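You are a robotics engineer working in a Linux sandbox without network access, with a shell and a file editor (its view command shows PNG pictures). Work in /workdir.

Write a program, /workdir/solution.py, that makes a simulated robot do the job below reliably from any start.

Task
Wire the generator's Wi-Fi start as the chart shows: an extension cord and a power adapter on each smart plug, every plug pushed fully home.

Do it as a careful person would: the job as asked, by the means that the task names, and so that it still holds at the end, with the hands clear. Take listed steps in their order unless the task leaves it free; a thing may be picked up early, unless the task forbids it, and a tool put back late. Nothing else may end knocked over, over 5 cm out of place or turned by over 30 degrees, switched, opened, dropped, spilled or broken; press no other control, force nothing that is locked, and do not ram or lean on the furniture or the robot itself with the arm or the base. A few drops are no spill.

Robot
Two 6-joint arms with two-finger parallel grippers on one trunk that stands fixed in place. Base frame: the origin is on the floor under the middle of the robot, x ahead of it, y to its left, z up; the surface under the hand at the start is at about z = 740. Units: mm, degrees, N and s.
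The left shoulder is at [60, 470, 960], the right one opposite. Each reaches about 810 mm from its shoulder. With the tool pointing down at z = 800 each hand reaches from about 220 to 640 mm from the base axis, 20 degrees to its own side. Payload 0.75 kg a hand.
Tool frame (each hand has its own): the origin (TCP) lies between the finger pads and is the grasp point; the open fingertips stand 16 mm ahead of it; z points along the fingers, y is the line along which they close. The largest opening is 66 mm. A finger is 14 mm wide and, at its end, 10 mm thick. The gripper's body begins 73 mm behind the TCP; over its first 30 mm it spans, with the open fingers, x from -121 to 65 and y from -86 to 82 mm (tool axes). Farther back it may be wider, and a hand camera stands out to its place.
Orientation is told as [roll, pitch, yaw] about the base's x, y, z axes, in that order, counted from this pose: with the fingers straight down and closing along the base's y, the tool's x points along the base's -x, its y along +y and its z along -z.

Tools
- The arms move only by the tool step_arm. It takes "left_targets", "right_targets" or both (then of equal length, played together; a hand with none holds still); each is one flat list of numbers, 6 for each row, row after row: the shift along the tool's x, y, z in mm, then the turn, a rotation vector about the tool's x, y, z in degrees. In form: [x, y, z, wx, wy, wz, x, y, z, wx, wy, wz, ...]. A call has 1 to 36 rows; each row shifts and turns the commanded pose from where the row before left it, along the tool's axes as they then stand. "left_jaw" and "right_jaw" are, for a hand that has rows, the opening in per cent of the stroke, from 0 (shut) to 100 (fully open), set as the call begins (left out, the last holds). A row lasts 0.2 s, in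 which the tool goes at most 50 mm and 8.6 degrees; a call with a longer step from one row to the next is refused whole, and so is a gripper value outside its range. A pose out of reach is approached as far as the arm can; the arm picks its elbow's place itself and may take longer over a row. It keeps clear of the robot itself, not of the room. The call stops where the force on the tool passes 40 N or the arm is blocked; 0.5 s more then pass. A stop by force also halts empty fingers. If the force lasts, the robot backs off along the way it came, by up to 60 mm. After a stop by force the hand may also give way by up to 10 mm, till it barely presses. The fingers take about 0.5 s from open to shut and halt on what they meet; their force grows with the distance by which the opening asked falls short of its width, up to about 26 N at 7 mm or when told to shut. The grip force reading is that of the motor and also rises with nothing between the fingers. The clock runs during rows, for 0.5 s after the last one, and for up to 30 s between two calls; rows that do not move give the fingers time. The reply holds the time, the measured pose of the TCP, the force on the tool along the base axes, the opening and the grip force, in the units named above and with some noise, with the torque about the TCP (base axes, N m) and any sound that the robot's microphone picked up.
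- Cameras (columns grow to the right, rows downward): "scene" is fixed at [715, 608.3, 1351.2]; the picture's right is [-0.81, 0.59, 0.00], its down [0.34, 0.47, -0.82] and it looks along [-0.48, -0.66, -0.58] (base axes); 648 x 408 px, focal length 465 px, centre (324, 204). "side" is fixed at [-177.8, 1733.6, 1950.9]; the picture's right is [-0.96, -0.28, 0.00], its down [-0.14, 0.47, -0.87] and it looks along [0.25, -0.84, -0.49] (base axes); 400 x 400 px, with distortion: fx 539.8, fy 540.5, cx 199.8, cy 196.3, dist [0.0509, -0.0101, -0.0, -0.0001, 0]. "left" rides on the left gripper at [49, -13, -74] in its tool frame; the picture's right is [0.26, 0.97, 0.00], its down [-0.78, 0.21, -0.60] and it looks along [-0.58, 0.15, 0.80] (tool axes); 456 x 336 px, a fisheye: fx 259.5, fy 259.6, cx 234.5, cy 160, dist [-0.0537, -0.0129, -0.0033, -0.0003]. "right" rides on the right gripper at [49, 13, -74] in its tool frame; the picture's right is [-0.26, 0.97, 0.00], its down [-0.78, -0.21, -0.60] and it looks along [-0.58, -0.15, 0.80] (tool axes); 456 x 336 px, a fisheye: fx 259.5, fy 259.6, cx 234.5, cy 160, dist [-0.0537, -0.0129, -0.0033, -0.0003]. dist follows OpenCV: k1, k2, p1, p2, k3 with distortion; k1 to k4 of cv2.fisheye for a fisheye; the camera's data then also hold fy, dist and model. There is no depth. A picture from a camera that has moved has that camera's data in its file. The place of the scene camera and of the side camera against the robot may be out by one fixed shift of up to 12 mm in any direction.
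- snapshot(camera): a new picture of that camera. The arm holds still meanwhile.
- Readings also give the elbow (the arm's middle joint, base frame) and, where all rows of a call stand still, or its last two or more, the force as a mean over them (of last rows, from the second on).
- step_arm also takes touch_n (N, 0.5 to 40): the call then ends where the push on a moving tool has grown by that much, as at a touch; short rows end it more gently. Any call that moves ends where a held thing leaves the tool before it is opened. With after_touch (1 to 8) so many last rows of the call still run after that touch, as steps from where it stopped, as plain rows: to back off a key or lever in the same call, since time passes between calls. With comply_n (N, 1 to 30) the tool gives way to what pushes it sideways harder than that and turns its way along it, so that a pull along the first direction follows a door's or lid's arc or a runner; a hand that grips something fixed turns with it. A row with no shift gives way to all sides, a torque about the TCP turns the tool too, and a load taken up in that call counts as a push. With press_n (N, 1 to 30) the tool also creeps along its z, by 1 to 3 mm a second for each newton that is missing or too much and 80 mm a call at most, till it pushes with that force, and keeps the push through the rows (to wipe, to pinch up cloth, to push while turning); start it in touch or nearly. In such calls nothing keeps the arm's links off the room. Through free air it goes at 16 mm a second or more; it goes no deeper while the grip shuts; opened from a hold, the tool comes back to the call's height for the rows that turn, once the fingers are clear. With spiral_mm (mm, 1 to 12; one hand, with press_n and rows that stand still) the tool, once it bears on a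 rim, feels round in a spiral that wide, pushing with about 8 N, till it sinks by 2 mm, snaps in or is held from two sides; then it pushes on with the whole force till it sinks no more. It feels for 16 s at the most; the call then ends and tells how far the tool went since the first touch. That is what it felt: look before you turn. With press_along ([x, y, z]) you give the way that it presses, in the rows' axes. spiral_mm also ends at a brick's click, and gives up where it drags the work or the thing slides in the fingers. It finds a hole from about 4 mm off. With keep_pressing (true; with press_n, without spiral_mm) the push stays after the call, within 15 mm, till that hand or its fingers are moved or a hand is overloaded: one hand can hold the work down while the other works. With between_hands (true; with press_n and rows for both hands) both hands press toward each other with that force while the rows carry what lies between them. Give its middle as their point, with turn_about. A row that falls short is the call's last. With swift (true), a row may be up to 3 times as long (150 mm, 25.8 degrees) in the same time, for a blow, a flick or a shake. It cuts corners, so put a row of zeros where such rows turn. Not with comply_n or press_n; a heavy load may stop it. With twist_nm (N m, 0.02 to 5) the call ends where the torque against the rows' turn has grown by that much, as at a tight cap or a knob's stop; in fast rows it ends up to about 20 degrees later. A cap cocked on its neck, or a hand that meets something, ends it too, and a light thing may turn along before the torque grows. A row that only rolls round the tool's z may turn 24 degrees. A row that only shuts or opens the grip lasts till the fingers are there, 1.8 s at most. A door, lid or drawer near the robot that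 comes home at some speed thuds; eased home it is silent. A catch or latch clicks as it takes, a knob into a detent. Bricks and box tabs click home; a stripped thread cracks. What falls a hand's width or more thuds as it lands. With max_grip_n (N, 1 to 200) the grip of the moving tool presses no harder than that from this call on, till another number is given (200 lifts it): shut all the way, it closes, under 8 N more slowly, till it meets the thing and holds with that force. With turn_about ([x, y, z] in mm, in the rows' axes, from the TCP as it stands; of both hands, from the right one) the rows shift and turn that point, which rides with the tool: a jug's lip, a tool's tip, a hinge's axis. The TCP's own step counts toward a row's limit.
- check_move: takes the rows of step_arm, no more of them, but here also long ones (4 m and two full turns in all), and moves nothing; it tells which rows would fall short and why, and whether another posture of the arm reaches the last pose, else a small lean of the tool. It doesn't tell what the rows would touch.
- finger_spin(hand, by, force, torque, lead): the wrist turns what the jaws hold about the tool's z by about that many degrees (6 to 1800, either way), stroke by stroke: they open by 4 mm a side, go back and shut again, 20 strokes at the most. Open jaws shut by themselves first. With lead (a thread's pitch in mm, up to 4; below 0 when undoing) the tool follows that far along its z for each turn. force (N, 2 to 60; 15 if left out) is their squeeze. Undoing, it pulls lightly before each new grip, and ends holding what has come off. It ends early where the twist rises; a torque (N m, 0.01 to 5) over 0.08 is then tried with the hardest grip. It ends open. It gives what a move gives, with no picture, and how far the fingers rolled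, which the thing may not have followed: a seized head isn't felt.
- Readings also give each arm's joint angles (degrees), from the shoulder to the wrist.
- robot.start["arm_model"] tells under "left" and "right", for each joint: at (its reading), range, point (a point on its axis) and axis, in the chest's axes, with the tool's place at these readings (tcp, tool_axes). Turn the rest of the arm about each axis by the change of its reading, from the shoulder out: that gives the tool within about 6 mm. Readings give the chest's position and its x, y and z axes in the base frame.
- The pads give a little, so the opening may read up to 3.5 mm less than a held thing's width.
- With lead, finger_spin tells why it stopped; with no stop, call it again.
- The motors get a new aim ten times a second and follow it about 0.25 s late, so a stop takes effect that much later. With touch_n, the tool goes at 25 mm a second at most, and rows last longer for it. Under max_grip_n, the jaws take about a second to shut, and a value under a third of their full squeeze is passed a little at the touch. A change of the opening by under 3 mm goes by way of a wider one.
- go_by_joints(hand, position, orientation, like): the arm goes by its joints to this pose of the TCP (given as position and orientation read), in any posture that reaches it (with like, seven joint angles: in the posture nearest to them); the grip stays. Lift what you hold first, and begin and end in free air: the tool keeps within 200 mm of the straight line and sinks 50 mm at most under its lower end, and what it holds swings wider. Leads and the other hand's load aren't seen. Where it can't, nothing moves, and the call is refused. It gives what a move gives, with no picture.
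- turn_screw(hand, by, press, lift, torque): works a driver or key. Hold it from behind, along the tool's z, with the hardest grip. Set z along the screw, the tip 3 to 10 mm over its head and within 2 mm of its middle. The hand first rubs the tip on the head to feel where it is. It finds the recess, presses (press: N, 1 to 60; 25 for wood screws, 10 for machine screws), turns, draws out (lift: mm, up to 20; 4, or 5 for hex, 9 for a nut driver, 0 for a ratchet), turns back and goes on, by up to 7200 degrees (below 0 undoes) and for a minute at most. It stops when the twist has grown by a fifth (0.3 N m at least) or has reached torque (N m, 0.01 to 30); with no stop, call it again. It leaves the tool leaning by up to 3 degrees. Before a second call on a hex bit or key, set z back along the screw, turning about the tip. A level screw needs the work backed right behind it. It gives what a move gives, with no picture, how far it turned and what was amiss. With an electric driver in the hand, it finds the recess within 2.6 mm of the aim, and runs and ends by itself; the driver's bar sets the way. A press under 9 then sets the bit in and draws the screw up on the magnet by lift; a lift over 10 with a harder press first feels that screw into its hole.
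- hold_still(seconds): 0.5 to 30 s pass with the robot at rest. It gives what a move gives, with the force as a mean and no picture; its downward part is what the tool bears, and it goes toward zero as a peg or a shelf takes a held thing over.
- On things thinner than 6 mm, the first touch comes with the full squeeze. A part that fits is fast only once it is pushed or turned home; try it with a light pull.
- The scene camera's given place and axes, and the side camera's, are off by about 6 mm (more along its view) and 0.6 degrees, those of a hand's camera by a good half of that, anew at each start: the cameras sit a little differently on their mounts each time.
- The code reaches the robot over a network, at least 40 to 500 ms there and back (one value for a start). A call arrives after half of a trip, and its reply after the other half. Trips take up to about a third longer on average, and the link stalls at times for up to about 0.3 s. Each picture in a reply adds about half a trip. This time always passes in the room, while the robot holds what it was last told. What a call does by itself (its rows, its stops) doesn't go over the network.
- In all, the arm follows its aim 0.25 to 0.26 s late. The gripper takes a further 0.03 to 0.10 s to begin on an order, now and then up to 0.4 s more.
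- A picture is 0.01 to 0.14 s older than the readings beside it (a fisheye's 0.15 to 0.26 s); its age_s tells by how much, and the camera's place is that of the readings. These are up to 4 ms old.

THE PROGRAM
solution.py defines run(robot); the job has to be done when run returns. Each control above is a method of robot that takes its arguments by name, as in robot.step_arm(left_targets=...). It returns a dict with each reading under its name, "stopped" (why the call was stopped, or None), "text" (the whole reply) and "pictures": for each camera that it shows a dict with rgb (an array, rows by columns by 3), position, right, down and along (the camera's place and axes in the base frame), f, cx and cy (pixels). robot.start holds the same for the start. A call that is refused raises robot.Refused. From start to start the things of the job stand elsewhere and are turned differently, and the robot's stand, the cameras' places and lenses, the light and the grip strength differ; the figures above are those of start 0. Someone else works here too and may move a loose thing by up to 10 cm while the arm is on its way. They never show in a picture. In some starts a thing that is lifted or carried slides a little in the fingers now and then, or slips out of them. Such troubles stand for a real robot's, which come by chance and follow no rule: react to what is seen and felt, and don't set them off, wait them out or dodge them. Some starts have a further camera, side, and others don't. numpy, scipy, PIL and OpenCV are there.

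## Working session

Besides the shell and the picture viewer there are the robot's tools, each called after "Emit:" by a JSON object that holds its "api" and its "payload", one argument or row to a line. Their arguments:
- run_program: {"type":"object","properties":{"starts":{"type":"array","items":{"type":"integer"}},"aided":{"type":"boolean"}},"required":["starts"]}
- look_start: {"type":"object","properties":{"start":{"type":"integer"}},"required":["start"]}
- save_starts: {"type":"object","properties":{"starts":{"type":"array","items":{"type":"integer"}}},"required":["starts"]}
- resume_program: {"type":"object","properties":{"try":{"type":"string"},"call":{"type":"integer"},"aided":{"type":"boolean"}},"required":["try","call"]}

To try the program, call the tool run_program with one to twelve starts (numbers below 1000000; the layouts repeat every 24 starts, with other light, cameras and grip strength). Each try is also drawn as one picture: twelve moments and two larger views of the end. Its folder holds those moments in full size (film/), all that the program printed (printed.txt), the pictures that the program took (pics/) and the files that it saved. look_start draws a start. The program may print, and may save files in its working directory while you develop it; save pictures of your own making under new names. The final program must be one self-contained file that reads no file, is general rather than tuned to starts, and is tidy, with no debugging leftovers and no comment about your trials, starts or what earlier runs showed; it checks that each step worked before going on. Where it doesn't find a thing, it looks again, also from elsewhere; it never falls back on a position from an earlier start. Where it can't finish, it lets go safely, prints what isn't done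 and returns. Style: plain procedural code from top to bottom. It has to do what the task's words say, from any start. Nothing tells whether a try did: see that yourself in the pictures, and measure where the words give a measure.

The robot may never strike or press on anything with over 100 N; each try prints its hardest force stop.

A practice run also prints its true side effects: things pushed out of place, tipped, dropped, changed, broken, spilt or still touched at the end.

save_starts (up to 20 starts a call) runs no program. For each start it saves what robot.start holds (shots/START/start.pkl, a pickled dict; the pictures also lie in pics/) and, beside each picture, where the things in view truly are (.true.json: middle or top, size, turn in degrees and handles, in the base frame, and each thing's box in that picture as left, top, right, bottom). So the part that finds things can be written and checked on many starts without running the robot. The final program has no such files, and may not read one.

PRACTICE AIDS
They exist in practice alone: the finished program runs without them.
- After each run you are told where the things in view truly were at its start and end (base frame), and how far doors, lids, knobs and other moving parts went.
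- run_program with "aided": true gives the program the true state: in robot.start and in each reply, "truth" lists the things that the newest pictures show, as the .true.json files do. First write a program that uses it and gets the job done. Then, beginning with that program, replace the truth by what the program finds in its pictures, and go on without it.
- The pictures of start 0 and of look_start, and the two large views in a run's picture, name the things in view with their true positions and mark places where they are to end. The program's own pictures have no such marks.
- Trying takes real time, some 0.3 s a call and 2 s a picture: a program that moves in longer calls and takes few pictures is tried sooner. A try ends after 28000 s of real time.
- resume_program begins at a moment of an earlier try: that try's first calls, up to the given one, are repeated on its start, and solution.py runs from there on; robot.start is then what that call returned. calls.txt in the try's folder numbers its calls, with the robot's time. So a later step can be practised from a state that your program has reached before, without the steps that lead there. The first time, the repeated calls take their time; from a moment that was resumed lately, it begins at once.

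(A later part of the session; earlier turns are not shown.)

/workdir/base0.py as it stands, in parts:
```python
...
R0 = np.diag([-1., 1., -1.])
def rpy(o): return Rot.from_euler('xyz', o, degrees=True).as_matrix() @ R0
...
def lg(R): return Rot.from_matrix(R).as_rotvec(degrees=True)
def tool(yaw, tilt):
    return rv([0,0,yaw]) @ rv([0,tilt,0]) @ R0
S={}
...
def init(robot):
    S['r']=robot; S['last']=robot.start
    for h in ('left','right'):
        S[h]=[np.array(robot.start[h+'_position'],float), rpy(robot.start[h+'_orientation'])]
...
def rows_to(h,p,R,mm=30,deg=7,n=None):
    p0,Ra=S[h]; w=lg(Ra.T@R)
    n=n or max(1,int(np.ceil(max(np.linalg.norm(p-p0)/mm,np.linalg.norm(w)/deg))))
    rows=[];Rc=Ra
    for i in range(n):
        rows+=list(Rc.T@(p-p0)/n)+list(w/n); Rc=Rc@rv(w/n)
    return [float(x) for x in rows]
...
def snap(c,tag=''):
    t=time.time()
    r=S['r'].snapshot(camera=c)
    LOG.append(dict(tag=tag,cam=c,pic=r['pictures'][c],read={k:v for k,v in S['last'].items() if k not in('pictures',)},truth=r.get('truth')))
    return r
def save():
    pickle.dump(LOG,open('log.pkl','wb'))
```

View /workdir/v/a.png

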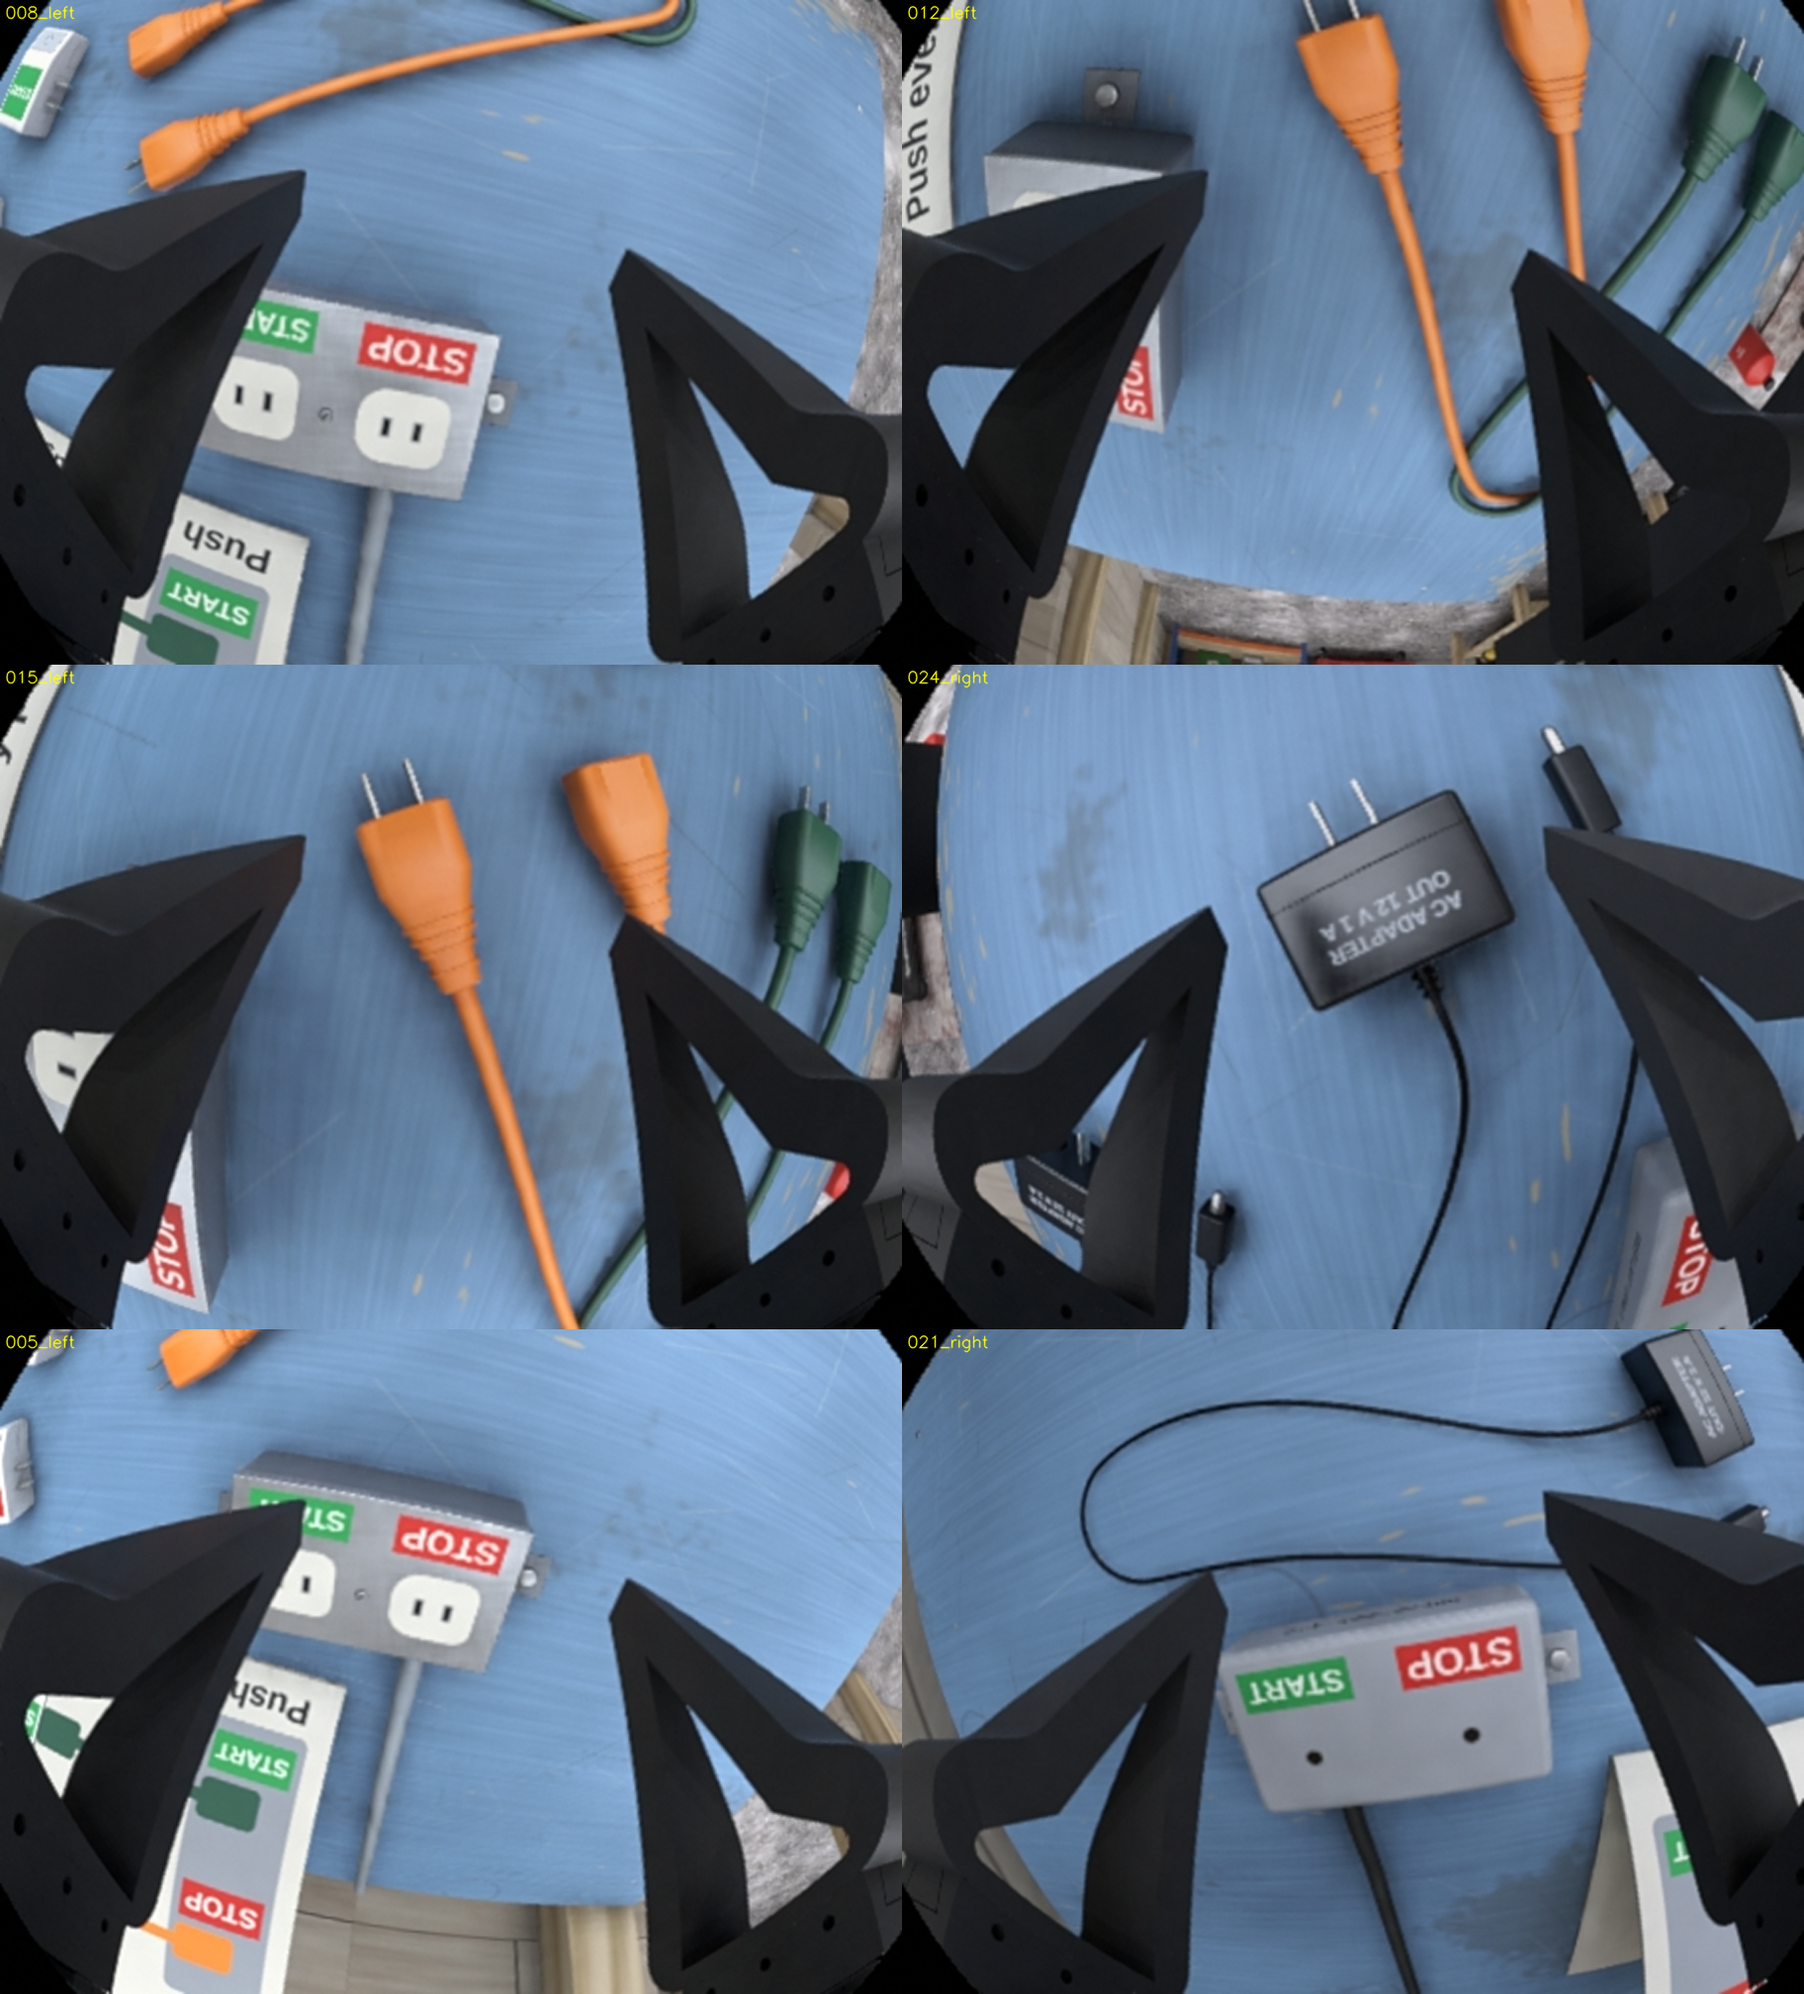

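View /workdir/v/b.png

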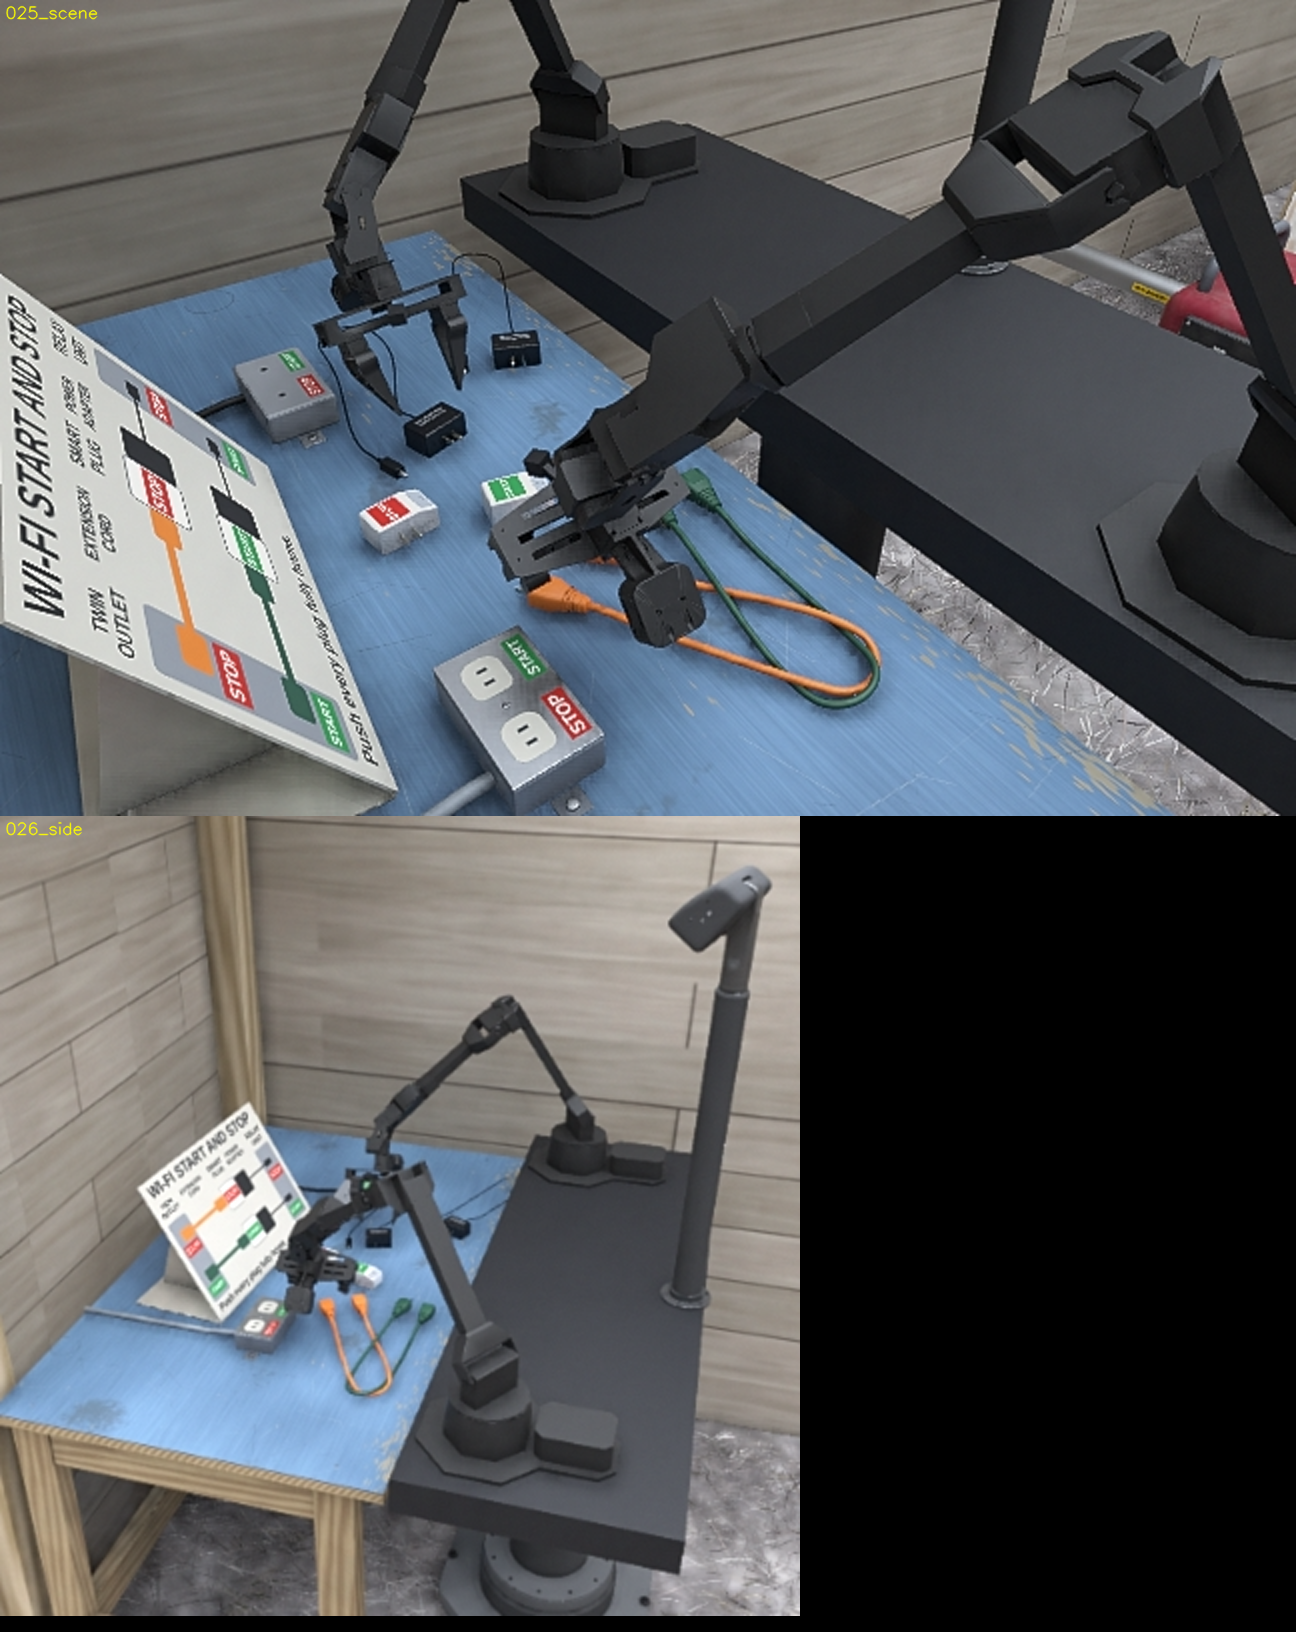

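```bash
cd /workdir; cat > kin.py <<'E'
SIDE = {'left': 1., 'right': -1.}
def rot(axis, a):
    c, s = np.cos(a), np.sin(a)
    i, j = (axis + 1) % 3, (axis + 2) % 3
    R = np.eye(3); R[i, i] = R[j, j] = c; R[j, i] = s; R[i, j] = -s
    return R
TOOLFRAME = np.array([[0., 0, 1], [0, 1, 0], [-1, 0, 0]])
def fk(h, q):
    """q: 6 angles in rad, all right-handed. Returns p, R, Jacobian (mm, rad)."""
    p = np.array([60., 470 * SIDE[h], 960.]); R = np.eye(3)
    links = [(2, (0, 0, 0)), (1, (60, 0, 300)), (1, (0, 0, 0)), (0, (300, 0, 0)), (1, (0, 0, 0)), (0, (200, 0, 0))]
    P, A = [], []
    for (ax, d), a in zip(links, q):
        P.append(p); A.append(R[:, ax])
        R = R @ rot(ax, a); p = p + R @ d
    A = np.array(A)
    return p, R @ TOOLFRAME, np.vstack([np.cross(A, p - np.array(P)).T, A.T])
def q_of(h, j):
    s = -SIDE[h]
    return np.radians([s * j[0], j[1], j[3] - 90, s * j[4], j[5], s * j[6]])
def ik(h, p, R, q):
    q = np.array(q, float)
    for _ in range(50):
        a, A, J = fk(h, q)
        e = np.r_[p - a, np.radians(lg(R @ A.T)) * 200]
        J[3:] *= 200
        d = np.linalg.solve(J.T @ J + 1. * np.eye(6), J.T @ e)
        q += d / max(1, np.abs(d).max() / .3)
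        if np.abs(e).max() < 1e-3: break
    return q
E
cat > e2.py <<'E'
def run(robot):
    init(robot)
    rng=np.random.default_rng(0)
    D=[]
    def mv(h,p,R,tag,**kw):
        rows=rows_to(h,np.array(p,float),R,kw.pop('mm',30),7)+[0.]*6*kw.pop('pad',0)
        r=robot.step_arm(**{h+'_targets':rows},**kw); S['last']=r; S[h]=[np.array(p,float),R]
        D.append(dict(h=h,tag=tag,p=S[h][0],R=R,r={k:v for k,v in r.items() if k!='pictures'}))
        return r
    for h,p,R in [('left',[430,130,870],tool(90,30)),('right',[430,-200,870],tool(-90,30))]:
        mv(h,p,R,'go')
        q0=ik(h,np.array(p,float),R,q_of(h,S['last'][h+'_joint angles']))
        for k in range(4): mv(h,p,R,'wait',pad=4)
        for j in range(6):
            for a in [1,2,3,4,3,2,1,0,-1,-2,-3,-2,-1,0] if h=='left' else [3,-3,0]:
                q=q0.copy(); q[j]+=np.radians(a*(.7 if j<3 else 1))
                a,A,_=fk(h,q); mv(h,a,A,'j%d'%j)
        for k in range(15):
            a,A,_=fk(h,q0+np.radians(rng.uniform(-3,3,6))); mv(h,a,A,'rand',pad=2)
    h='right'
    mv(h,[350,-130,850],tool(-45,0),'go',right_jaw=0)
    for z in [800,780,765,755,745,735,725,715,700,685,670,685,700,715,730,745,760,775,790,820]:
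        r=mv(h,[350,-130,z],tool(-45,0),'press',mm=5,pad=2)
        print(z,r['right_position'],r['right_orientation'],r['right_force'],r['right_torque'],r['stopped'])
        if z in (800,755,735,700,670): snap('right',str(z))
        if r['stopped']: break
    pickle.dump(D,open('D.pkl','wb'));save()
E
cat base0.py kin.py e2.py > solution.py; cat base0.py kin.py > lib0.py; python3 -c "
from lib0 import *
for h,j in [('left',[43.4, 24.9, 0.0, 77.9, 0.2, 78.5, 43.4]),('left',[32.9, 36.8, 0.0, 90.7, 38.1, 43.5, 96.6]),('right',[27.6, 31.9, 0.0, 99.9, 40.5, 42.6, 88.3])]:
    p,R,J=fk(h,q_of(h,j)); print(p,Rot.from_matrix(R@R0).as_euler('xyz',degrees=True))
"
```

```text
[400.1 147.4 940.4] [0.8 1.1 0. ]
[446.2 119.  807.4] [ 1.5 29.4 90.2]
[ 439.5 -172.4  808.2] [ -1.3  29.  -90.1]
```

Emit:
{"api": "run_program", "payload": {
  "starts": [0,1]
}}

```text
start 0: the program ran to its end; ended at 154 s after 154 calls; force stops 1, the hardest at 44 N; side effects: none; picture: runs/004_start0/film.png
truly, at the start (base frame, mm): short orange extension cord middle [344.0, 224.0, 749.0]; short orange cord socket middle [392.0, 80.0, 750.0], turned -149.0 degrees; short orange cord plug middle [452.0, 105.0, 751.0], turned -149.0 degrees; short green extension cord middle [305.0, 222.0, 748.0]; short green cord socket middle [265.0, 74.0, 750.0], turned 175.0 degrees; short green cord plug middle [314.0, 63.0, 753.0], turned 172.0 degrees; adapter lead middle [453.0, -323.0, 743.0]; power adapter middle [432.0, -165.0, 755.0], turned 17.0 degrees; barrel plug middle [493.0, -144.0, 746.0], turned 17.0 degrees; adapter lead middle [246.0, -427.0, 742.0]; power adapter middle [286.0, -256.0, 755.0], turned -24.0 degrees; barrel plug middle [345.0, -279.0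, 746.0], turned -24.0 degrees; green taped smart plug middle [419.0, -11.0, 755.0], turned 168.0 degrees; red taped smart plug middle [520.0, -49.0, 755.0], turned -172.0 degrees; wiring chart middle [710.0, -22.0, 873.0], turned -95.0 degrees
truly, at the end (base frame, mm): short orange extension cord middle [344.0, 224.0, 749.0]; short orange cord socket middle [392.0, 80.0, 750.0], turned -149.0 degrees; short orange cord plug middle [452.0, 105.0, 751.0], turned -149.0 degrees; short green extension cord middle [305.0, 222.0, 748.0]; short green cord socket middle [265.0, 74.0, 750.0], turned 175.0 degrees; short green cord plug middle [314.0, 63.0, 753.0], turned 172.0 degrees; adapter lead middle [453.0, -323.0, 743.0]; power adapter middle [432.0, -165.0, 755.0], turned 17.0 degrees; barrel plug middle [493.0, -144.0, 746.0], turned 17.0 degrees; adapter lead middle [246.0, -427.0, 742.0]; power adapter middle [286.0, -256.0, 755.0], turned -24.0 degrees; barrel plug middle [345.0, -279.0, 746.0], turned -24.0 degrees; green taped smart plug middle [419.0, -11.0, 755.0], turned 168.0 degrees; red taped smart plug middle [520.0, -49.0, 755.0], turned -172.0 degrees; wiring chart middle [710.0, -22.0, 873.0], turned -95.0 degrees
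800 [353.9, -128.3, 807.1] [0.6, -0.2, -45.3] [0.4, 0.9, 2.5] [-0.06, 0.12, -0.02] None
780 [354.1, -128.3, 787.1] [0.6, -0.2, -45.3] [0.4, 1.3, 1.6] [-0.05, 0.12, -0.02] None
765 [354.0, -127.9, 771.6] [0.5, -0.3, -45.2] [0.5, 0.6, 1.4] [-0.06, 0.1, -0.05] None
755 [353.8, -128.3, 760.9] [0.4, -0.3, -45.2] [0.2, 0.4, 1.0] [-0.1, 0.07, 0.0] None
745 [354.0, -128.4, 757.1] [0.5, -0.3, -45.2] [-4.7, -5.2, 17.1] [-0.09, 0.19, -0.02] None
735 [354.2, -128.3, 756.9] [0.6, -0.3, -45.1] [-12.5, -13.7, 34.8] [-0.15, 0.39, 0.06] None
725 [353.9, -128.8, 757.1] [0.5, -0.3, -44.8] [-9.2, -9.4, 20.1] [-0.16, 0.24, 0.07] None
715 [353.7, -129.0, 757.3] [0.5, -0.2, -44.5] [-4.1, -4.5, 11.9] [0.06, 0.01, 0.05] stopped in row 4 (right hand): the force on the tool passed its limit at 44 N (the readings are from after the stop); the commanded pose is now the measured one

start 1: the program ran to its end; ended at 163 s after 153 calls; force stops 1, the hardest at 47 N; side effects: none; picture: runs/004_start1/film.png
truly, at the start (base frame, mm): short orange extension cord middle [447.0, 188.0, 744.0]; short orange cord socket middle [376.0, 49.0, 750.0], turned 171.0 degrees; short orange cord plug middle [434.0, 32.0, 750.0], turned 171.0 degrees; short green extension cord middle [377.0, 364.0, 745.0]; short green cord socket middle [342.0, 216.0, 750.0], turned 178.0 degrees; short green cord plug middle [402.0, 206.0, 750.0], turned 178.0 degrees; adapter lead middle [625.0, -274.0, 753.0]; power adapter middle [479.0, -191.0, 755.0], turned 36.0 degrees; barrel plug middle [530.0, -151.0, 746.0], turned 36.0 degrees; adapter lead middle [437.0, -318.0, 743.0]; power adapter middle [337.0, -174.0, 755.0], turned 24.0 degrees; barrel plug middle [394.0, -146.0, 746.0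], turned 24.0 degrees; green taped smart plug middle [442.0, -55.0, 755.0], turned 176.0 degrees; red taped smart plug middle [529.0, -1.0, 755.0], turned 177.0 degrees
truly, at the end (base frame, mm): short orange extension cord middle [447.0, 188.0, 744.0]; short orange cord socket middle [376.0, 49.0, 750.0], turned 171.0 degrees; short orange cord plug middle [434.0, 32.0, 750.0], turned 171.0 degrees; short green extension cord middle [377.0, 364.0, 745.0]; short green cord socket middle [342.0, 216.0, 750.0], turned 178.0 degrees; short green cord plug middle [402.0, 206.0, 750.0], turned 178.0 degrees; adapter lead middle [625.0, -274.0, 753.0]; power adapter middle [479.0, -191.0, 755.0], turned 36.0 degrees; barrel plug middle [530.0, -151.0, 746.0], turned 36.0 degrees; adapter lead middle [437.0, -318.0, 743.0]; power adapter middle [337.0, -174.0, 755.0], turned 24.0 degrees; barrel plug middle [394.0, -146.0, 746.0], turned 24.0 degrees; green taped smart plug middle [442.0, -55.0, 755.0], turned 176.0 degrees; red taped smart plug middle [529.0, -1.0, 755.0], turned 177.0 degrees; wiring chart middle [763.0, -27.0, 873.0], turned -71.0 degrees
800 [352.5, -128.9, 806.8] [0.6, -0.1, -45.2] [-0.2, -0.4, 1.7] [-0.03, 0.09, 0.0] None
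780 [352.9, -127.8, 786.8] [0.7, -0.1, -45.2] [0.7, 0.0, 1.5] [-0.07, 0.06, -0.01] None
765 [353.0, -127.6, 771.9] [0.7, -0.1, -45.2] [0.8, -0.3, 2.3] [-0.07, 0.07, -0.03] None
755 [352.8, -127.9, 760.5] [0.6, -0.1, -45.2] [0.0, -0.2, 2.0] [-0.04, 0.04, 0.01] None
745 [352.9, -127.9, 755.8] [0.7, -0.1, -45.2] [-4.0, -4.8, 14.4] [-0.19, 0.16, -0.03] None
735 [353.2, -127.8, 755.7] [0.8, -0.2, -45.1] [-10.8, -14.0, 31.4] [-0.44, 0.41, 0.01] None
725 [354.7, -126.4, 756.6] [1.1, -0.1, -45.1] [-0.4, 0.1, -0.2] [0.07, 0.01, -0.01] stopped in row 3 (right hand): the force on the tool passed its limit at 47 N (the readings are from after the stop); the commanded pose is now the measured one
```

```bash
cd /workdir; cat > an1.py <<'E'
from lib0 import *
import sys
np.set_printoptions(precision=2, suppress=True, linewidth=170)
D=pickle.load(open(sys.argv[1],'rb'))
for d in D:
    h=d['h'];r=d['r']
    qj=q_of(h,r[h+'_joint angles'])
    q=ik(h,np.array(r[h+'_position']),rpy(r[h+'_orientation']),qj)
    qc=ik(h,d['p'],d['R'],q)
    if d['tag']=='go': q0=qc
    J=fk(h,q)[2]; tau=J.T@np.r_[np.array(r[h+'_force'])/1000,r[h+'_torque']]
    if h=='left' and d['tag'] in ('go','wait','j0','j1','j4') or d['tag']=='press' or (d['tag']=='rand' and h=='right'):
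        print(h[0],d['tag'],np.degrees(qc-q0).round(1),np.degrees(qc-q),tau)
E
python3 an1.py runs/004_start0/D.pkl
```

```text
l go [0. 0. 0. 0. 0. 0.] [ 0.01 -0.67  0.28  0.4  -0.47 -0.95] [-0.1   0.07 -0.91 -0.18 -0.49  0.03]
l wait [-0.  0. -0.  0.  0. -0.] [ 0.04 -0.63  0.23  0.27 -0.41 -0.4 ] [ 0.51 -0.72 -1.03 -0.06 -0.44  0.01]
l wait [-0.  0. -0.  0.  0. -0.] [ 0.04 -0.59  0.18  0.26 -0.35 -0.31] [ 0.31  0.07 -0.21  0.07 -0.17  0.04]
l wait [ 0.  0. -0.  0.  0. -0.] [-0.   -0.62  0.23  0.28 -0.49 -0.36] [ 0.26  0.04 -0.26  0.06 -0.21  0.04]
l wait [-0.  0. -0.  0.  0. -0.] [ 0.02 -0.64  0.26  0.27 -0.49 -0.33] [ 0.45  0.04 -0.24  0.08 -0.2   0.01]
l j0 [ 0.7 -0.   0.  -0.  -0.   0. ] [ 0.14 -0.57  0.11  0.4  -0.19 -0.43] [ 0.18 -0.47 -1.02 -0.14 -0.43  0.  ]
l j0 [ 1.4 -0.   0.  -0.  -0.   0. ] [ 0.06 -0.52  0.08  0.26 -0.27 -0.23] [-0.24  0.59  0.5   0.02  0.11 -0.01]
l j0 [ 2.1 -0.   0.  -0.  -0.   0. ] [ 0.2  -0.48  0.04  0.36 -0.09 -0.34] [ 0.08 -0.81 -1.38 -0.27 -0.49 -0.01]
l j0 [ 2.8 -0.   0.  -0.  -0.   0. ] [ 0.13 -0.5   0.06  0.37 -0.12 -0.25] [ 0.34  0.22 -0.04  0.03 -0.22 -0.04]
l j0 [ 2.1 -0.   0.  -0.  -0.   0. ] [-0.22 -0.5   0.08  0.5  -0.14 -0.36] [ 0.78 -0.26 -0.9   0.02 -0.51 -0.  ]
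l j0 [ 1.4 -0.   0.  -0.  -0.   0. ] [-0.23 -0.48  0.02  0.54 -0.21 -0.42] [-0.01  0.1  -0.48 -0.08 -0.27  0.02]
l j0 [ 0.7 -0.   0.  -0.  -0.   0. ] [-0.18 -0.51  0.15  0.36 -0.28 -0.04] [-0.32  0.24 -0.14 -0.16 -0.16 -0.04]
l j0 [ 0. -0.  0. -0. -0.  0.] [-0.24 -0.47  0.05  0.51 -0.2  -0.48] [ 0.71  0.31 -0.57  0.08 -0.55 -0.  ]
l j0 [-0.7 -0.   0.  -0.  -0.   0. ] [-0.17 -0.48  0.07  0.37 -0.19 -0.14] [ 0.02  0.26 -0.21 -0.03 -0.28  0.  ]
l j0 [-1.4 -0.   0.  -0.  -0.   0. ] [-0.13 -0.48  0.03  0.36 -0.1  -0.38] [ 0.2   0.37 -0.61 -0.03 -0.52  0.02]
l j0 [-2.1 -0.   0.  -0.  -0.   0. ] [-0.12 -0.44  0.01  0.23 -0.17 -0.01] [ 0.05  0.2   0.28  0.03  0.07 -0.04]
l j0 [-1.4 -0.   0.  -0.  -0.   0. ] [ 0.22 -0.45  0.05  0.21 -0.18 -0.12] [-0.04  0.13 -0.52 -0.12 -0.26 -0.  ]
l j0 [-0.7 -0.   0.  -0.  -0.   0. ] [ 0.24 -0.45  0.04  0.21 -0.1  -0.2 ] [ 0.12 -0.24 -0.71 -0.13 -0.31 -0.  ]
l j0 [ 0. -0.  0. -0. -0.  0.] [ 0.06 -0.44  0.06  0.39 -0.4  -0.29] [-0.26  0.17 -0.25 -0.05 -0.27  0.03]
l j1 [ 0.   0.7  0.  -0.  -0.   0. ] [ 0.04  0.31  0.03  0.36 -0.32 -0.28] [-0.26  0.41  0.42  0.01  0.14  0.  ]
l j1 [ 0.   1.4  0.  -0.  -0.   0. ] [ 0.    0.94  0.08  0.4  -0.42 -0.35] [-0.29 -0.28  0.21 -0.07  0.29 -0.03]
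l j1 [ 0.   2.1  0.  -0.  -0.   0. ] [ 0.    0.95  0.09  0.33 -0.34 -0.41] [ 0.05 -0.22  0.01  0.    0.13 -0.01]
l j1 [ 0.   2.8  0.  -0.  -0.   0. ] [ 0.05  1.05  0.01  0.36  0.03 -0.23] [-0.23 -0.83 -0.55 -0.2  -0.03 -0.01]
l j1 [-0.   2.1  0.  -0.  -0.   0. ] [-0.01  0.23  0.07  0.29 -0.12 -0.34] [ 0.46 -0.09 -0.59  0.04 -0.39  0.03]
l j1 [ 0.   1.4  0.  -0.  -0.   0. ] [ 0.01 -0.44  0.03  0.16 -0.12 -0.24] [-0.3   0.51  0.2  -0.06 -0.07 -0.06]
l j1 [ 0.   0.7  0.  -0.  -0.   0. ] [ 0.02 -1.12  0.05  0.02 -0.21 -0.03] [-0.07  0.42 -0.22 -0.05 -0.26 -0.  ]
l j1 [ 0. -0.  0. -0. -0.  0.] [ 0.02 -1.5   0.06  0.05 -0.25 -0.09] [-0.03  0.68 -0.06 -0.01 -0.33  0.01]
l j1 [ 0.  -0.7  0.  -0.  -0.   0. ] [ 0.01 -1.41  0.13 -0.02 -0.38 -0.05] [ 0.41  0.42 -0.7   0.03 -0.66  0.05]
l j1 [ 0.  -1.4  0.  -0.  -0.   0. ] [ 0.02 -1.43  0.05  0.05 -0.25 -0.1 ] [ 0.21  0.46 -0.41 -0.04 -0.43 -0.01]
l j1 [ 0.  -2.1  0.  -0.  -0.   0. ] [ 0.01 -1.34  0.03  0.17 -0.26 -0.29] [ 0.11  0.5  -0.3   0.05 -0.38  0.04]
l j1 [ 0.  -1.4  0.  -0.  -0.   0. ] [-0.01 -0.65  0.09  0.29 -0.28 -0.54] [-0.35  0.52 -0.11 -0.08 -0.23 -0.  ]
l j1 [-0.  -0.7  0.  -0.  -0.   0. ] [ 0.01  0.11  0.06  0.35 -0.08 -0.38] [ 0.18 -0.48 -1.   -0.1  -0.54  0.03]
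l j1 [ 0. -0.  0. -0. -0.  0.] [-0.02  0.8   0.03  0.4  -0.16 -0.46] [ 0.01 -0.18  0.02 -0.01  0.09 -0.02]
l j4 [ 0. -0.  0. -0.  1.  0.] [-0.06  0.58 -0.09  0.39 -0.35 -0.29] [-0.43 -0.05  0.89  0.13  0.53  0.03]
l j4 [-0. -0.  0. -0.  2.  0.] [-0.08  0.51 -0.05  0.55  0.06 -0.6 ] [ 0.19 -0.37 -0.17  0.02 -0.04  0.02]
l j4 [-0. -0.  0. -0.  3.  0.] [-0.05  0.55 -0.05  0.34  0.1  -0.4 ] [ 0.02 -0.13  0.13  0.07  0.03  0.03]
l j4 [-0. -0.  0. -0.  4.  0.] [-0.07  0.51 -0.03  0.43  0.26 -0.39] [-0.04 -0.29 -0.19 -0.04 -0.09  0.  ]
l j4 [ 0. -0.  0. -0.  3.  0.] [-0.06  0.52 -0.07  0.44 -0.61 -0.23] [-0.42  0.08  0.21 -0.02  0.26  0.05]
l j4 [ 0. -0.  0. -0.  2.  0.] [-0.06  0.56 -0.13  0.47 -0.57 -0.27] [ 0.26 -0.1   0.29  0.1   0.27  0.01]
l j4 [ 0. -0.  0. -0.  1.  0.] [-0.04  0.55 -0.11  0.36 -0.62 -0.27] [-0.07 -0.47  0.14  0.05  0.32  0.02]
l j4 [ 0. -0.  0. -0. -0.  0.] [-0.05  0.52 -0.06  0.4  -0.71 -0.29] [-0.23  0.15  0.07 -0.07  0.13 -0.02]
l j4 [ 0. -0.  0. -0. -1.  0.] [-0.06  0.52 -0.08  0.43 -0.69 -0.33] [-0.08  0.21  0.21  0.06  0.15  0.02]
l j4 [ 0. -0.  0. -0. -2.  0.] [-0.06  0.55 -0.16  0.58 -0.46 -0.37] [ 0.02 -0.46 -0.09 -0.06  0.17 -0.03]
l j4 [ 0. -0.  0. -0. -3.  0.] [-0.05  0.53 -0.11  0.32 -0.55 -0.24] [-0.44 -0.29 -0.33 -0.16  0.06 -0.  ]
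l j4 [-0. -0.  0. -0. -2.  0.] [-0.03  0.47 -0.04  0.51  0.22 -0.27] [ 0.07 -0.24 -0.07  0.02 -0.06  0.  ]
l j4 [ 0. -0.  0. -0. -1.  0.] [-0.06  0.5  -0.13  0.58  0.05 -0.38] [ 0.22 -0.27  0.02  0.09 -0.    0.03]
l j4 [ 0. -0.  0. -0. -0.  0.] [-0.04  0.49 -0.11  0.7  -0.   -0.52] [ 0.24 -0.18 -0.2   0.02 -0.19  0.01]
r rand [ 2.6  2.8 -2.9  2.2  2.9  2.7] [ 0.28  0.78 -0.58  0.07  0.14  0.29] [ 0.02 -0.25  0.89 -0.29  0.53 -0.06]
r rand [-2.1  2.8  2.3  1.9 -0.1 -1.6] [-0.24  0.74  0.4   0.14 -0.31 -0.04] [ 0.18 -0.64 -0.46  0.19  0.11  0.01]
r rand [ 1.8  2.5 -1.4  0.2 -0.3  2.6] [ 0.22  0.46 -0.59 -0.05 -0.17  0.41] [ 0.28  0.21  0.82 -0.06  0.47  0.02]
r rand [-2.8  1.4  0.7 -2.8  1.3 -2.9] [-0.11 -0.7   0.33 -0.11  0.21 -0.28] [ 0.08 -0.44 -1.19  0.32 -0.61  0.02]
r rand [ 1.5  0.1  2.6 -2.6  2.  -2.6] [ 0.2  -1.38  0.5   0.3   0.05 -0.28] [-0.25  0.59 -0.99  0.1  -0.87 -0.02]
r rand [-0.9 -0.4  2.8  0.4 -1.4 -1.5] [-0.09 -1.37  0.4   0.39 -0.46  0.05] [-0.21  0.39 -0.91  0.09 -0.59 -0.04]
r rand [ 2.3 -1.6 -2.3 -1.3  0.5  0.3] [ 0.17 -1.35 -0.8  -0.06  0.51  0.15] [ 0.13  1.15  0.78 -0.16 -0.03 -0.  ]
r rand [ 1.9  0.4 -1.3 -0.5  1.9  0.8] [-0.23  0.66  0.2   0.3   0.51  0.11] [ 0.02 -0.4  -0.57  0.11 -0.29  0.  ]
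r rand [ 2.8 -0.8  0.3  0.6  2.1 -2.1] [ 0.29 -0.42  0.39  0.05  0.25  0.02] [-0.24  0.31 -0.43 -0.02 -0.45 -0.02]
r rand [-0.6  2.5 -2.7  1.9 -0.5  2. ] [-0.15  0.51 -0.1   0.41 -0.54 -0.13] [ 0.31 -0.25  1.07 -0.16  0.82 -0.01]
r rand [-2.9 -0.8 -2.5  0.9 -1.4  1.2] [-0.22 -1.64  0.05  0.35 -0.51 -0.4 ] [-0.18  0.9   0.39 -0.12 -0.02  0.03]
r rand [ 2.7 -2.2  2.2 -2.6 -0.7 -0.4] [ 0.31 -1.63  0.61 -0.06  0.12 -0.03] [-0.5   0.61 -0.87  0.05 -0.87  0.02]
r rand [-0.1  2.9  1.7 -1.1 -1.4  2.2] [-0.05  0.4   0.12  0.24 -0.48  0.21] [ 0.39  0.15  0.95 -0.12  0.52  0.  ]
r rand [ 2.3  0.1 -0.9  3.  -1.1 -1.9] [ 0.2  -1.52 -0.37  0.17 -0.18 -0.11] [-0.02  0.81  0.38 -0.11 -0.    0.  ]
r rand [2.3 1.9 1.  2.8 2.6 1.5] [0.17 0.25 0.65 0.2  0.04 0.01] [-0.28 -0.88 -1.13  0.18 -0.46 -0.04]
r press [ 0.   5.3  2.  -0.  -7.3  0. ] [ 0.13  0.53  0.7   0.31 -0.65 -0.36] [ 0.11 -1.15 -0.84  0.1  -0.07  0.02]
r press [  0.    7.6   2.4  -0.  -10.1   0. ] [ 0.15  0.57  0.65  0.32 -0.64 -0.36] [ 0.23 -0.82 -0.75  0.14 -0.14  0.02]
r press [  0.    9.5   2.5  -0.  -12.    0. ] [ 0.06  0.47  0.75  0.45 -0.74 -0.44] [-0.04 -0.67 -0.52  0.06 -0.05  0.05]
r press [  0.   10.8   2.5  -0.  -13.3   0. ] [ 0.08  0.42  0.68  0.45 -0.73 -0.43] [ 0.05 -0.42 -0.28  0.01  0.03 -0.  ]
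r press [ -0.   12.1   2.5   0.  -14.6  -0. ] [ 0.1   1.29  0.54  0.47 -1.35 -0.42] [ 0.06 -6.09 -0.75  0.09  1.56  0.02]
r press [ -0.   13.4   2.3   0.  -15.8  -0. ] [ 0.11  2.62  0.37  0.48 -2.42 -0.32] [  0.3  -11.56   0.18   0.17   4.    -0.06]
r press [ -0.   14.8   2.2   0.  -17.   -0. ] [ 0.13  4.05  0.12  0.46 -3.69  0.01] [ 0.45 -6.11  1.16  0.13  2.87 -0.07]
r press [ -0.   16.2   1.9   0.  -18.1  -0. ] [ 0.17  5.51 -0.22  0.32 -4.81  0.45] [ 0.13 -4.16 -0.2   0.02  1.16 -0.05]
```

```bash
cd /workdir; python3 -c "
import pickle
D=pickle.load(open('runs/004_start0/D.pkl','rb'))
for d in D[-3:]:
    print([l for l in d['r']['text'].split('\n') if not l.startswith(('left','chest'))]); print([k for k in d['r'].keys()])
"; python3 an1.py runs/004_start1/D.pkl | grep -E "j1|rand"
```

```text
['time: 150.8', 'right_position: [354.2, -128.3, 756.9]', 'right_orientation: [0.6, -0.3, -45.1]', 'right_force: [-12.5, -13.7, 34.8]', 'right_mean force: [-12.18, -14.36, 32.71]', 'right_torque: [-0.15, 0.39, 0.06]', 'right_opening: 0.0', 'right_finger_force: 19.3', 'right_joint angles: [49.4, 37.5, 0.0, 95.6, -0.4, 46.3, 94.7]', 'right_elbow: [210.6, -295.5, 1162.7]', "right joints allow a turn about the tool's z of: [80.0, -270.0]"]
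['stopped', 'text', 'time', 'left_position', 'left_orientation', 'left_force', 'left_mean force', 'left_torque', 'left_opening', 'left_finger_force', 'left_joint angles', 'left_elbow', 'right_position', 'right_orientation', 'right_force', 'right_mean force', 'right_torque', 'right_opening', 'right_finger_force', 'right_joint angles', 'right_elbow', "right joints allow a turn about the tool's z of", 'chest position', 'chest axes']
['time: 152.8', 'right_position: [353.9, -128.8, 757.1]', 'right_orientation: [0.5, -0.3, -44.8]', 'right_force: [-9.2, -9.4, 20.1]', 'right_mean force: [-7.9, -9.49, 18.01]', 'right_torque: [-0.16, 0.24, 0.07]', 'right_opening: 0.0', 'right_finger_force: 0.0', 'right_joint angles: [49.4, 37.4, 0.0, 95.7, -0.3, 46.4, 94.3]', 'right_elbow: [210.0, -295.7, 1159.8]', "right joints allow a turn about the tool's z of: [80.0, -270.0]"]
['stopped', 'text', 'time', 'left_position', 'left_orientation', 'left_force', 'left_mean force', 'left_torque', 'left_opening', 'left_finger_force', 'left_joint angles', 'left_elbow', 'right_position', 'right_orientation', 'right_force', 'right_mean force', 'right_torque', 'right_opening', 'right_finger_force', 'right_joint angles', 'right_elbow', "right joints allow a turn about the tool's z of", 'chest position', 'chest axes']
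['time: 154.1', 'right_position: [353.7, -129.0, 757.3]', 'right_orientation: [0.5, -0.2, -44.5]', 'right_force: [-4.1, -4.5, 11.9]', 'right_mean force: [-15.97, -19.1, 30.52]', 'right_torque: [0.06, 0.01, 0.05]', 'right_opening: 0.0', 'right_finger_force: 0.1', 'right_joint angles: [49.4, 37.4, 0.0, 95.7, -0.3, 46.4, 94.1]', 'right_elbow: [207.5, -297.9, 1159.1]', "right joints allow a turn about the tool's z of: [80.0, -270.0]", 'stops so far: 1, the hardest at 44 N', 'stopped in row 4 (right hand): the force on the tool passed its limit at 44 N (the readings are from after the stop); the commanded pose is now the measured one']
['stopped', 'text', 'time', 'left_position', 'left_orientation', 'left_force', 'left_mean force', 'left_torque', 'left_opening', 'left_finger_force', 'left_joint angles', 'left_elbow', 'right_position', 'right_orientation', 'right_force', 'right_mean force', 'right_torque', 'right_opening', 'right_finger_force', 'right_joint angles', 'right_elbow', "right joints allow a turn about the tool's z of", 'chest position', 'chest axes', 'stops so far', 'stopped in row 4 (right hand)']
l j1 [ 0.   0.7  0.  -0.  -0.   0. ] [ 0.23  0.5   0.06  0.41 -0.08  0.11] [ 0.13 -0.15 -0.35 -0.05 -0.08  0.01]
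l j1 [ 0.   1.4  0.  -0.  -0.   0. ] [ 0.17  0.83  0.04  0.44 -0.13 -0.12] [-0.16 -0.32  0.15 -0.05  0.19 -0.01]
l j1 [ 0.   2.1  0.  -0.  -0.   0. ] [ 0.18  1.    0.01  0.41  0.03 -0.23] [ 0.01 -0.6  -0.47 -0.07  0.    0.03]
l j1 [ 0.   2.8  0.  -0.  -0.   0. ] [-0.01  0.76 -0.08  0.79 -0.02 -0.82] [ 0.23 -0.87 -0.18  0.04  0.08  0.02]
l j1 [ 0.   2.1  0.  -0.  -0.   0. ] [-0.03  0.02 -0.07  0.71 -0.13 -0.46] [ 0.33 -0.13 -0.39 -0.01 -0.19  0.01]
l j1 [ 0.   1.4  0.  -0.  -0.   0. ] [-0.05 -0.69 -0.04  0.72 -0.19 -0.56] [-0.03 -0.06 -0.49 -0.1  -0.26 -0.01]
l j1 [ 0.   0.7  0.  -0.  -0.   0. ] [-0.03 -1.39  0.05  0.51 -0.22 -0.44] [ 0.01  0.25 -0.46 -0.11 -0.39 -0.04]
l j1 [ 0. -0.  0. -0. -0.  0.] [-0.01 -1.53  0.02  0.25 -0.29 -0.11] [-0.02  0.57 -0.37 -0.07 -0.45 -0.  ]
l j1 [ 0.  -0.7  0.  -0.  -0.   0. ] [-0.01 -1.39  0.15  0.24 -0.38 -0.05] [ 0.24  0.65 -0.46 -0.01 -0.47  0.01]
l j1 [ 0.  -1.4  0.  -0.  -0.   0. ] [-0.06 -1.41  0.03  0.36 -0.35 -0.2 ] [ 0.2   0.76 -0.42  0.01 -0.46  0.04]
l j1 [ 0.  -2.1  0.  -0.  -0.   0. ] [-0.02 -1.24 -0.05  0.28 -0.22 -0.12] [ 0.4   0.04 -0.93 -0.09 -0.55  0.  ]
l j1 [ 0.  -1.4  0.  -0.  -0.   0. ] [-0.04 -0.53 -0.04  0.84 -0.27 -0.68] [ 0.42  0.1  -0.5   0.07 -0.4   0.02]
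l j1 [ 0.  -0.7  0.  -0.  -0.   0. ] [-0.03  0.16 -0.13  0.76 -0.2  -0.5 ] [ 0.42 -0.33 -0.82 -0.13 -0.45 -0.05]
l j1 [ 0. -0.  0. -0. -0.  0.] [-0.04  0.85 -0.19  0.8  -0.15 -0.55] [-0.1  -0.68 -0.51 -0.16 -0.04  0.01]
r rand [ 2.6  2.8 -2.9  2.2  2.9  2.7] [ 0.17  0.56 -0.48  0.16  0.38  0.35] [ 0.56  0.19  1.07 -0.17  0.61 -0.03]
r rand [-2.1  2.8  2.3  1.9 -0.1 -1.6] [-0.01  0.54  0.03 -0.21 -0.3   0.14] [-0.26 -0.77 -0.95  0.11 -0.27 -0.04]
r rand [ 1.8  2.5 -1.4  0.2 -0.3  2.6] [ 0.19  0.22 -0.36 -0.35 -0.24  0.42] [ 0.48  0.58  1.34 -0.13  0.61  0.03]
r rand [-2.8  1.4  0.7 -2.8  1.3 -2.9] [-0.06 -0.91  0.29 -0.22 -0.02 -0.24] [-0.44  0.24 -0.64  0.04 -0.6   0.01]
r rand [ 1.5  0.1  2.6 -2.6  2.  -2.6] [ 0.07 -1.04 -0.09 -0.34  0.21  0.35] [-0.19  0.04 -1.09  0.19 -0.77  0.01]
r rand [-0.9 -0.4  2.8  0.4 -1.4 -1.5] [-0.16 -1.35  0.12 -0.03 -0.54  0.23] [-0.07  0.91  0.24 -0.12 -0.13 -0.02]
r rand [ 2.3 -1.6 -2.3 -1.3  0.5  0.3] [ 0.13 -0.96 -0.92 -0.45  0.32  0.24] [ 0.09  1.1   0.86 -0.16  0.08  0.02]
r rand [ 1.9  0.4 -1.3 -0.5  1.9  0.8] [-0.32  1.01  0.19  0.22  0.19 -0.24] [ 0.08 -0.91 -0.95  0.2  -0.24 -0.04]
r rand [ 2.8 -0.8  0.3  0.6  2.1 -2.1] [-0.1  -0.13  0.37  0.05 -0.01 -0.35] [-0.35  0.06 -0.49 -0.02 -0.43 -0.01]
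r rand [-0.6  2.5 -2.7  1.9 -0.5  2. ] [ 0.05  0.55 -0.36 -0.25 -0.47  0.78] [ 0.56 -0.01  1.11 -0.14  0.8  -0.03]
r rand [-2.9 -0.8 -2.5  0.9 -1.4  1.2] [-0.05 -1.25  0.03 -0.24 -0.22  0.06] [-0.38  0.42 -0.62  0.04 -0.49 -0.01]
r rand [ 2.7 -2.2  2.2 -2.6 -0.7 -0.4] [ 0.27 -1.23  0.43 -0.35 -0.14 -0.14] [-0.27  0.23 -1.05  0.18 -0.78  0.04]
r rand [-0.1  2.9  1.7 -1.1 -1.4  2.2] [-0.02  0.7  -0.07  0.05 -0.27  0.34] [ 0.53 -0.24  0.05  0.14  0.28  0.01]
r rand [ 2.3  0.1 -0.9  3.  -1.1 -1.9] [ 0.24 -1.72 -0.03  0.12 -0.26 -0.19] [ 0.06  0.92  0.86 -0.31  0.11 -0.06]
r rand [2.3 1.9 1.  2.8 2.6 1.5] [ 0.24  0.24  0.62 -0.08 -0.36  0.3 ] [-0.12 -0.34 -0.5   0.13 -0.17  0.04]
```

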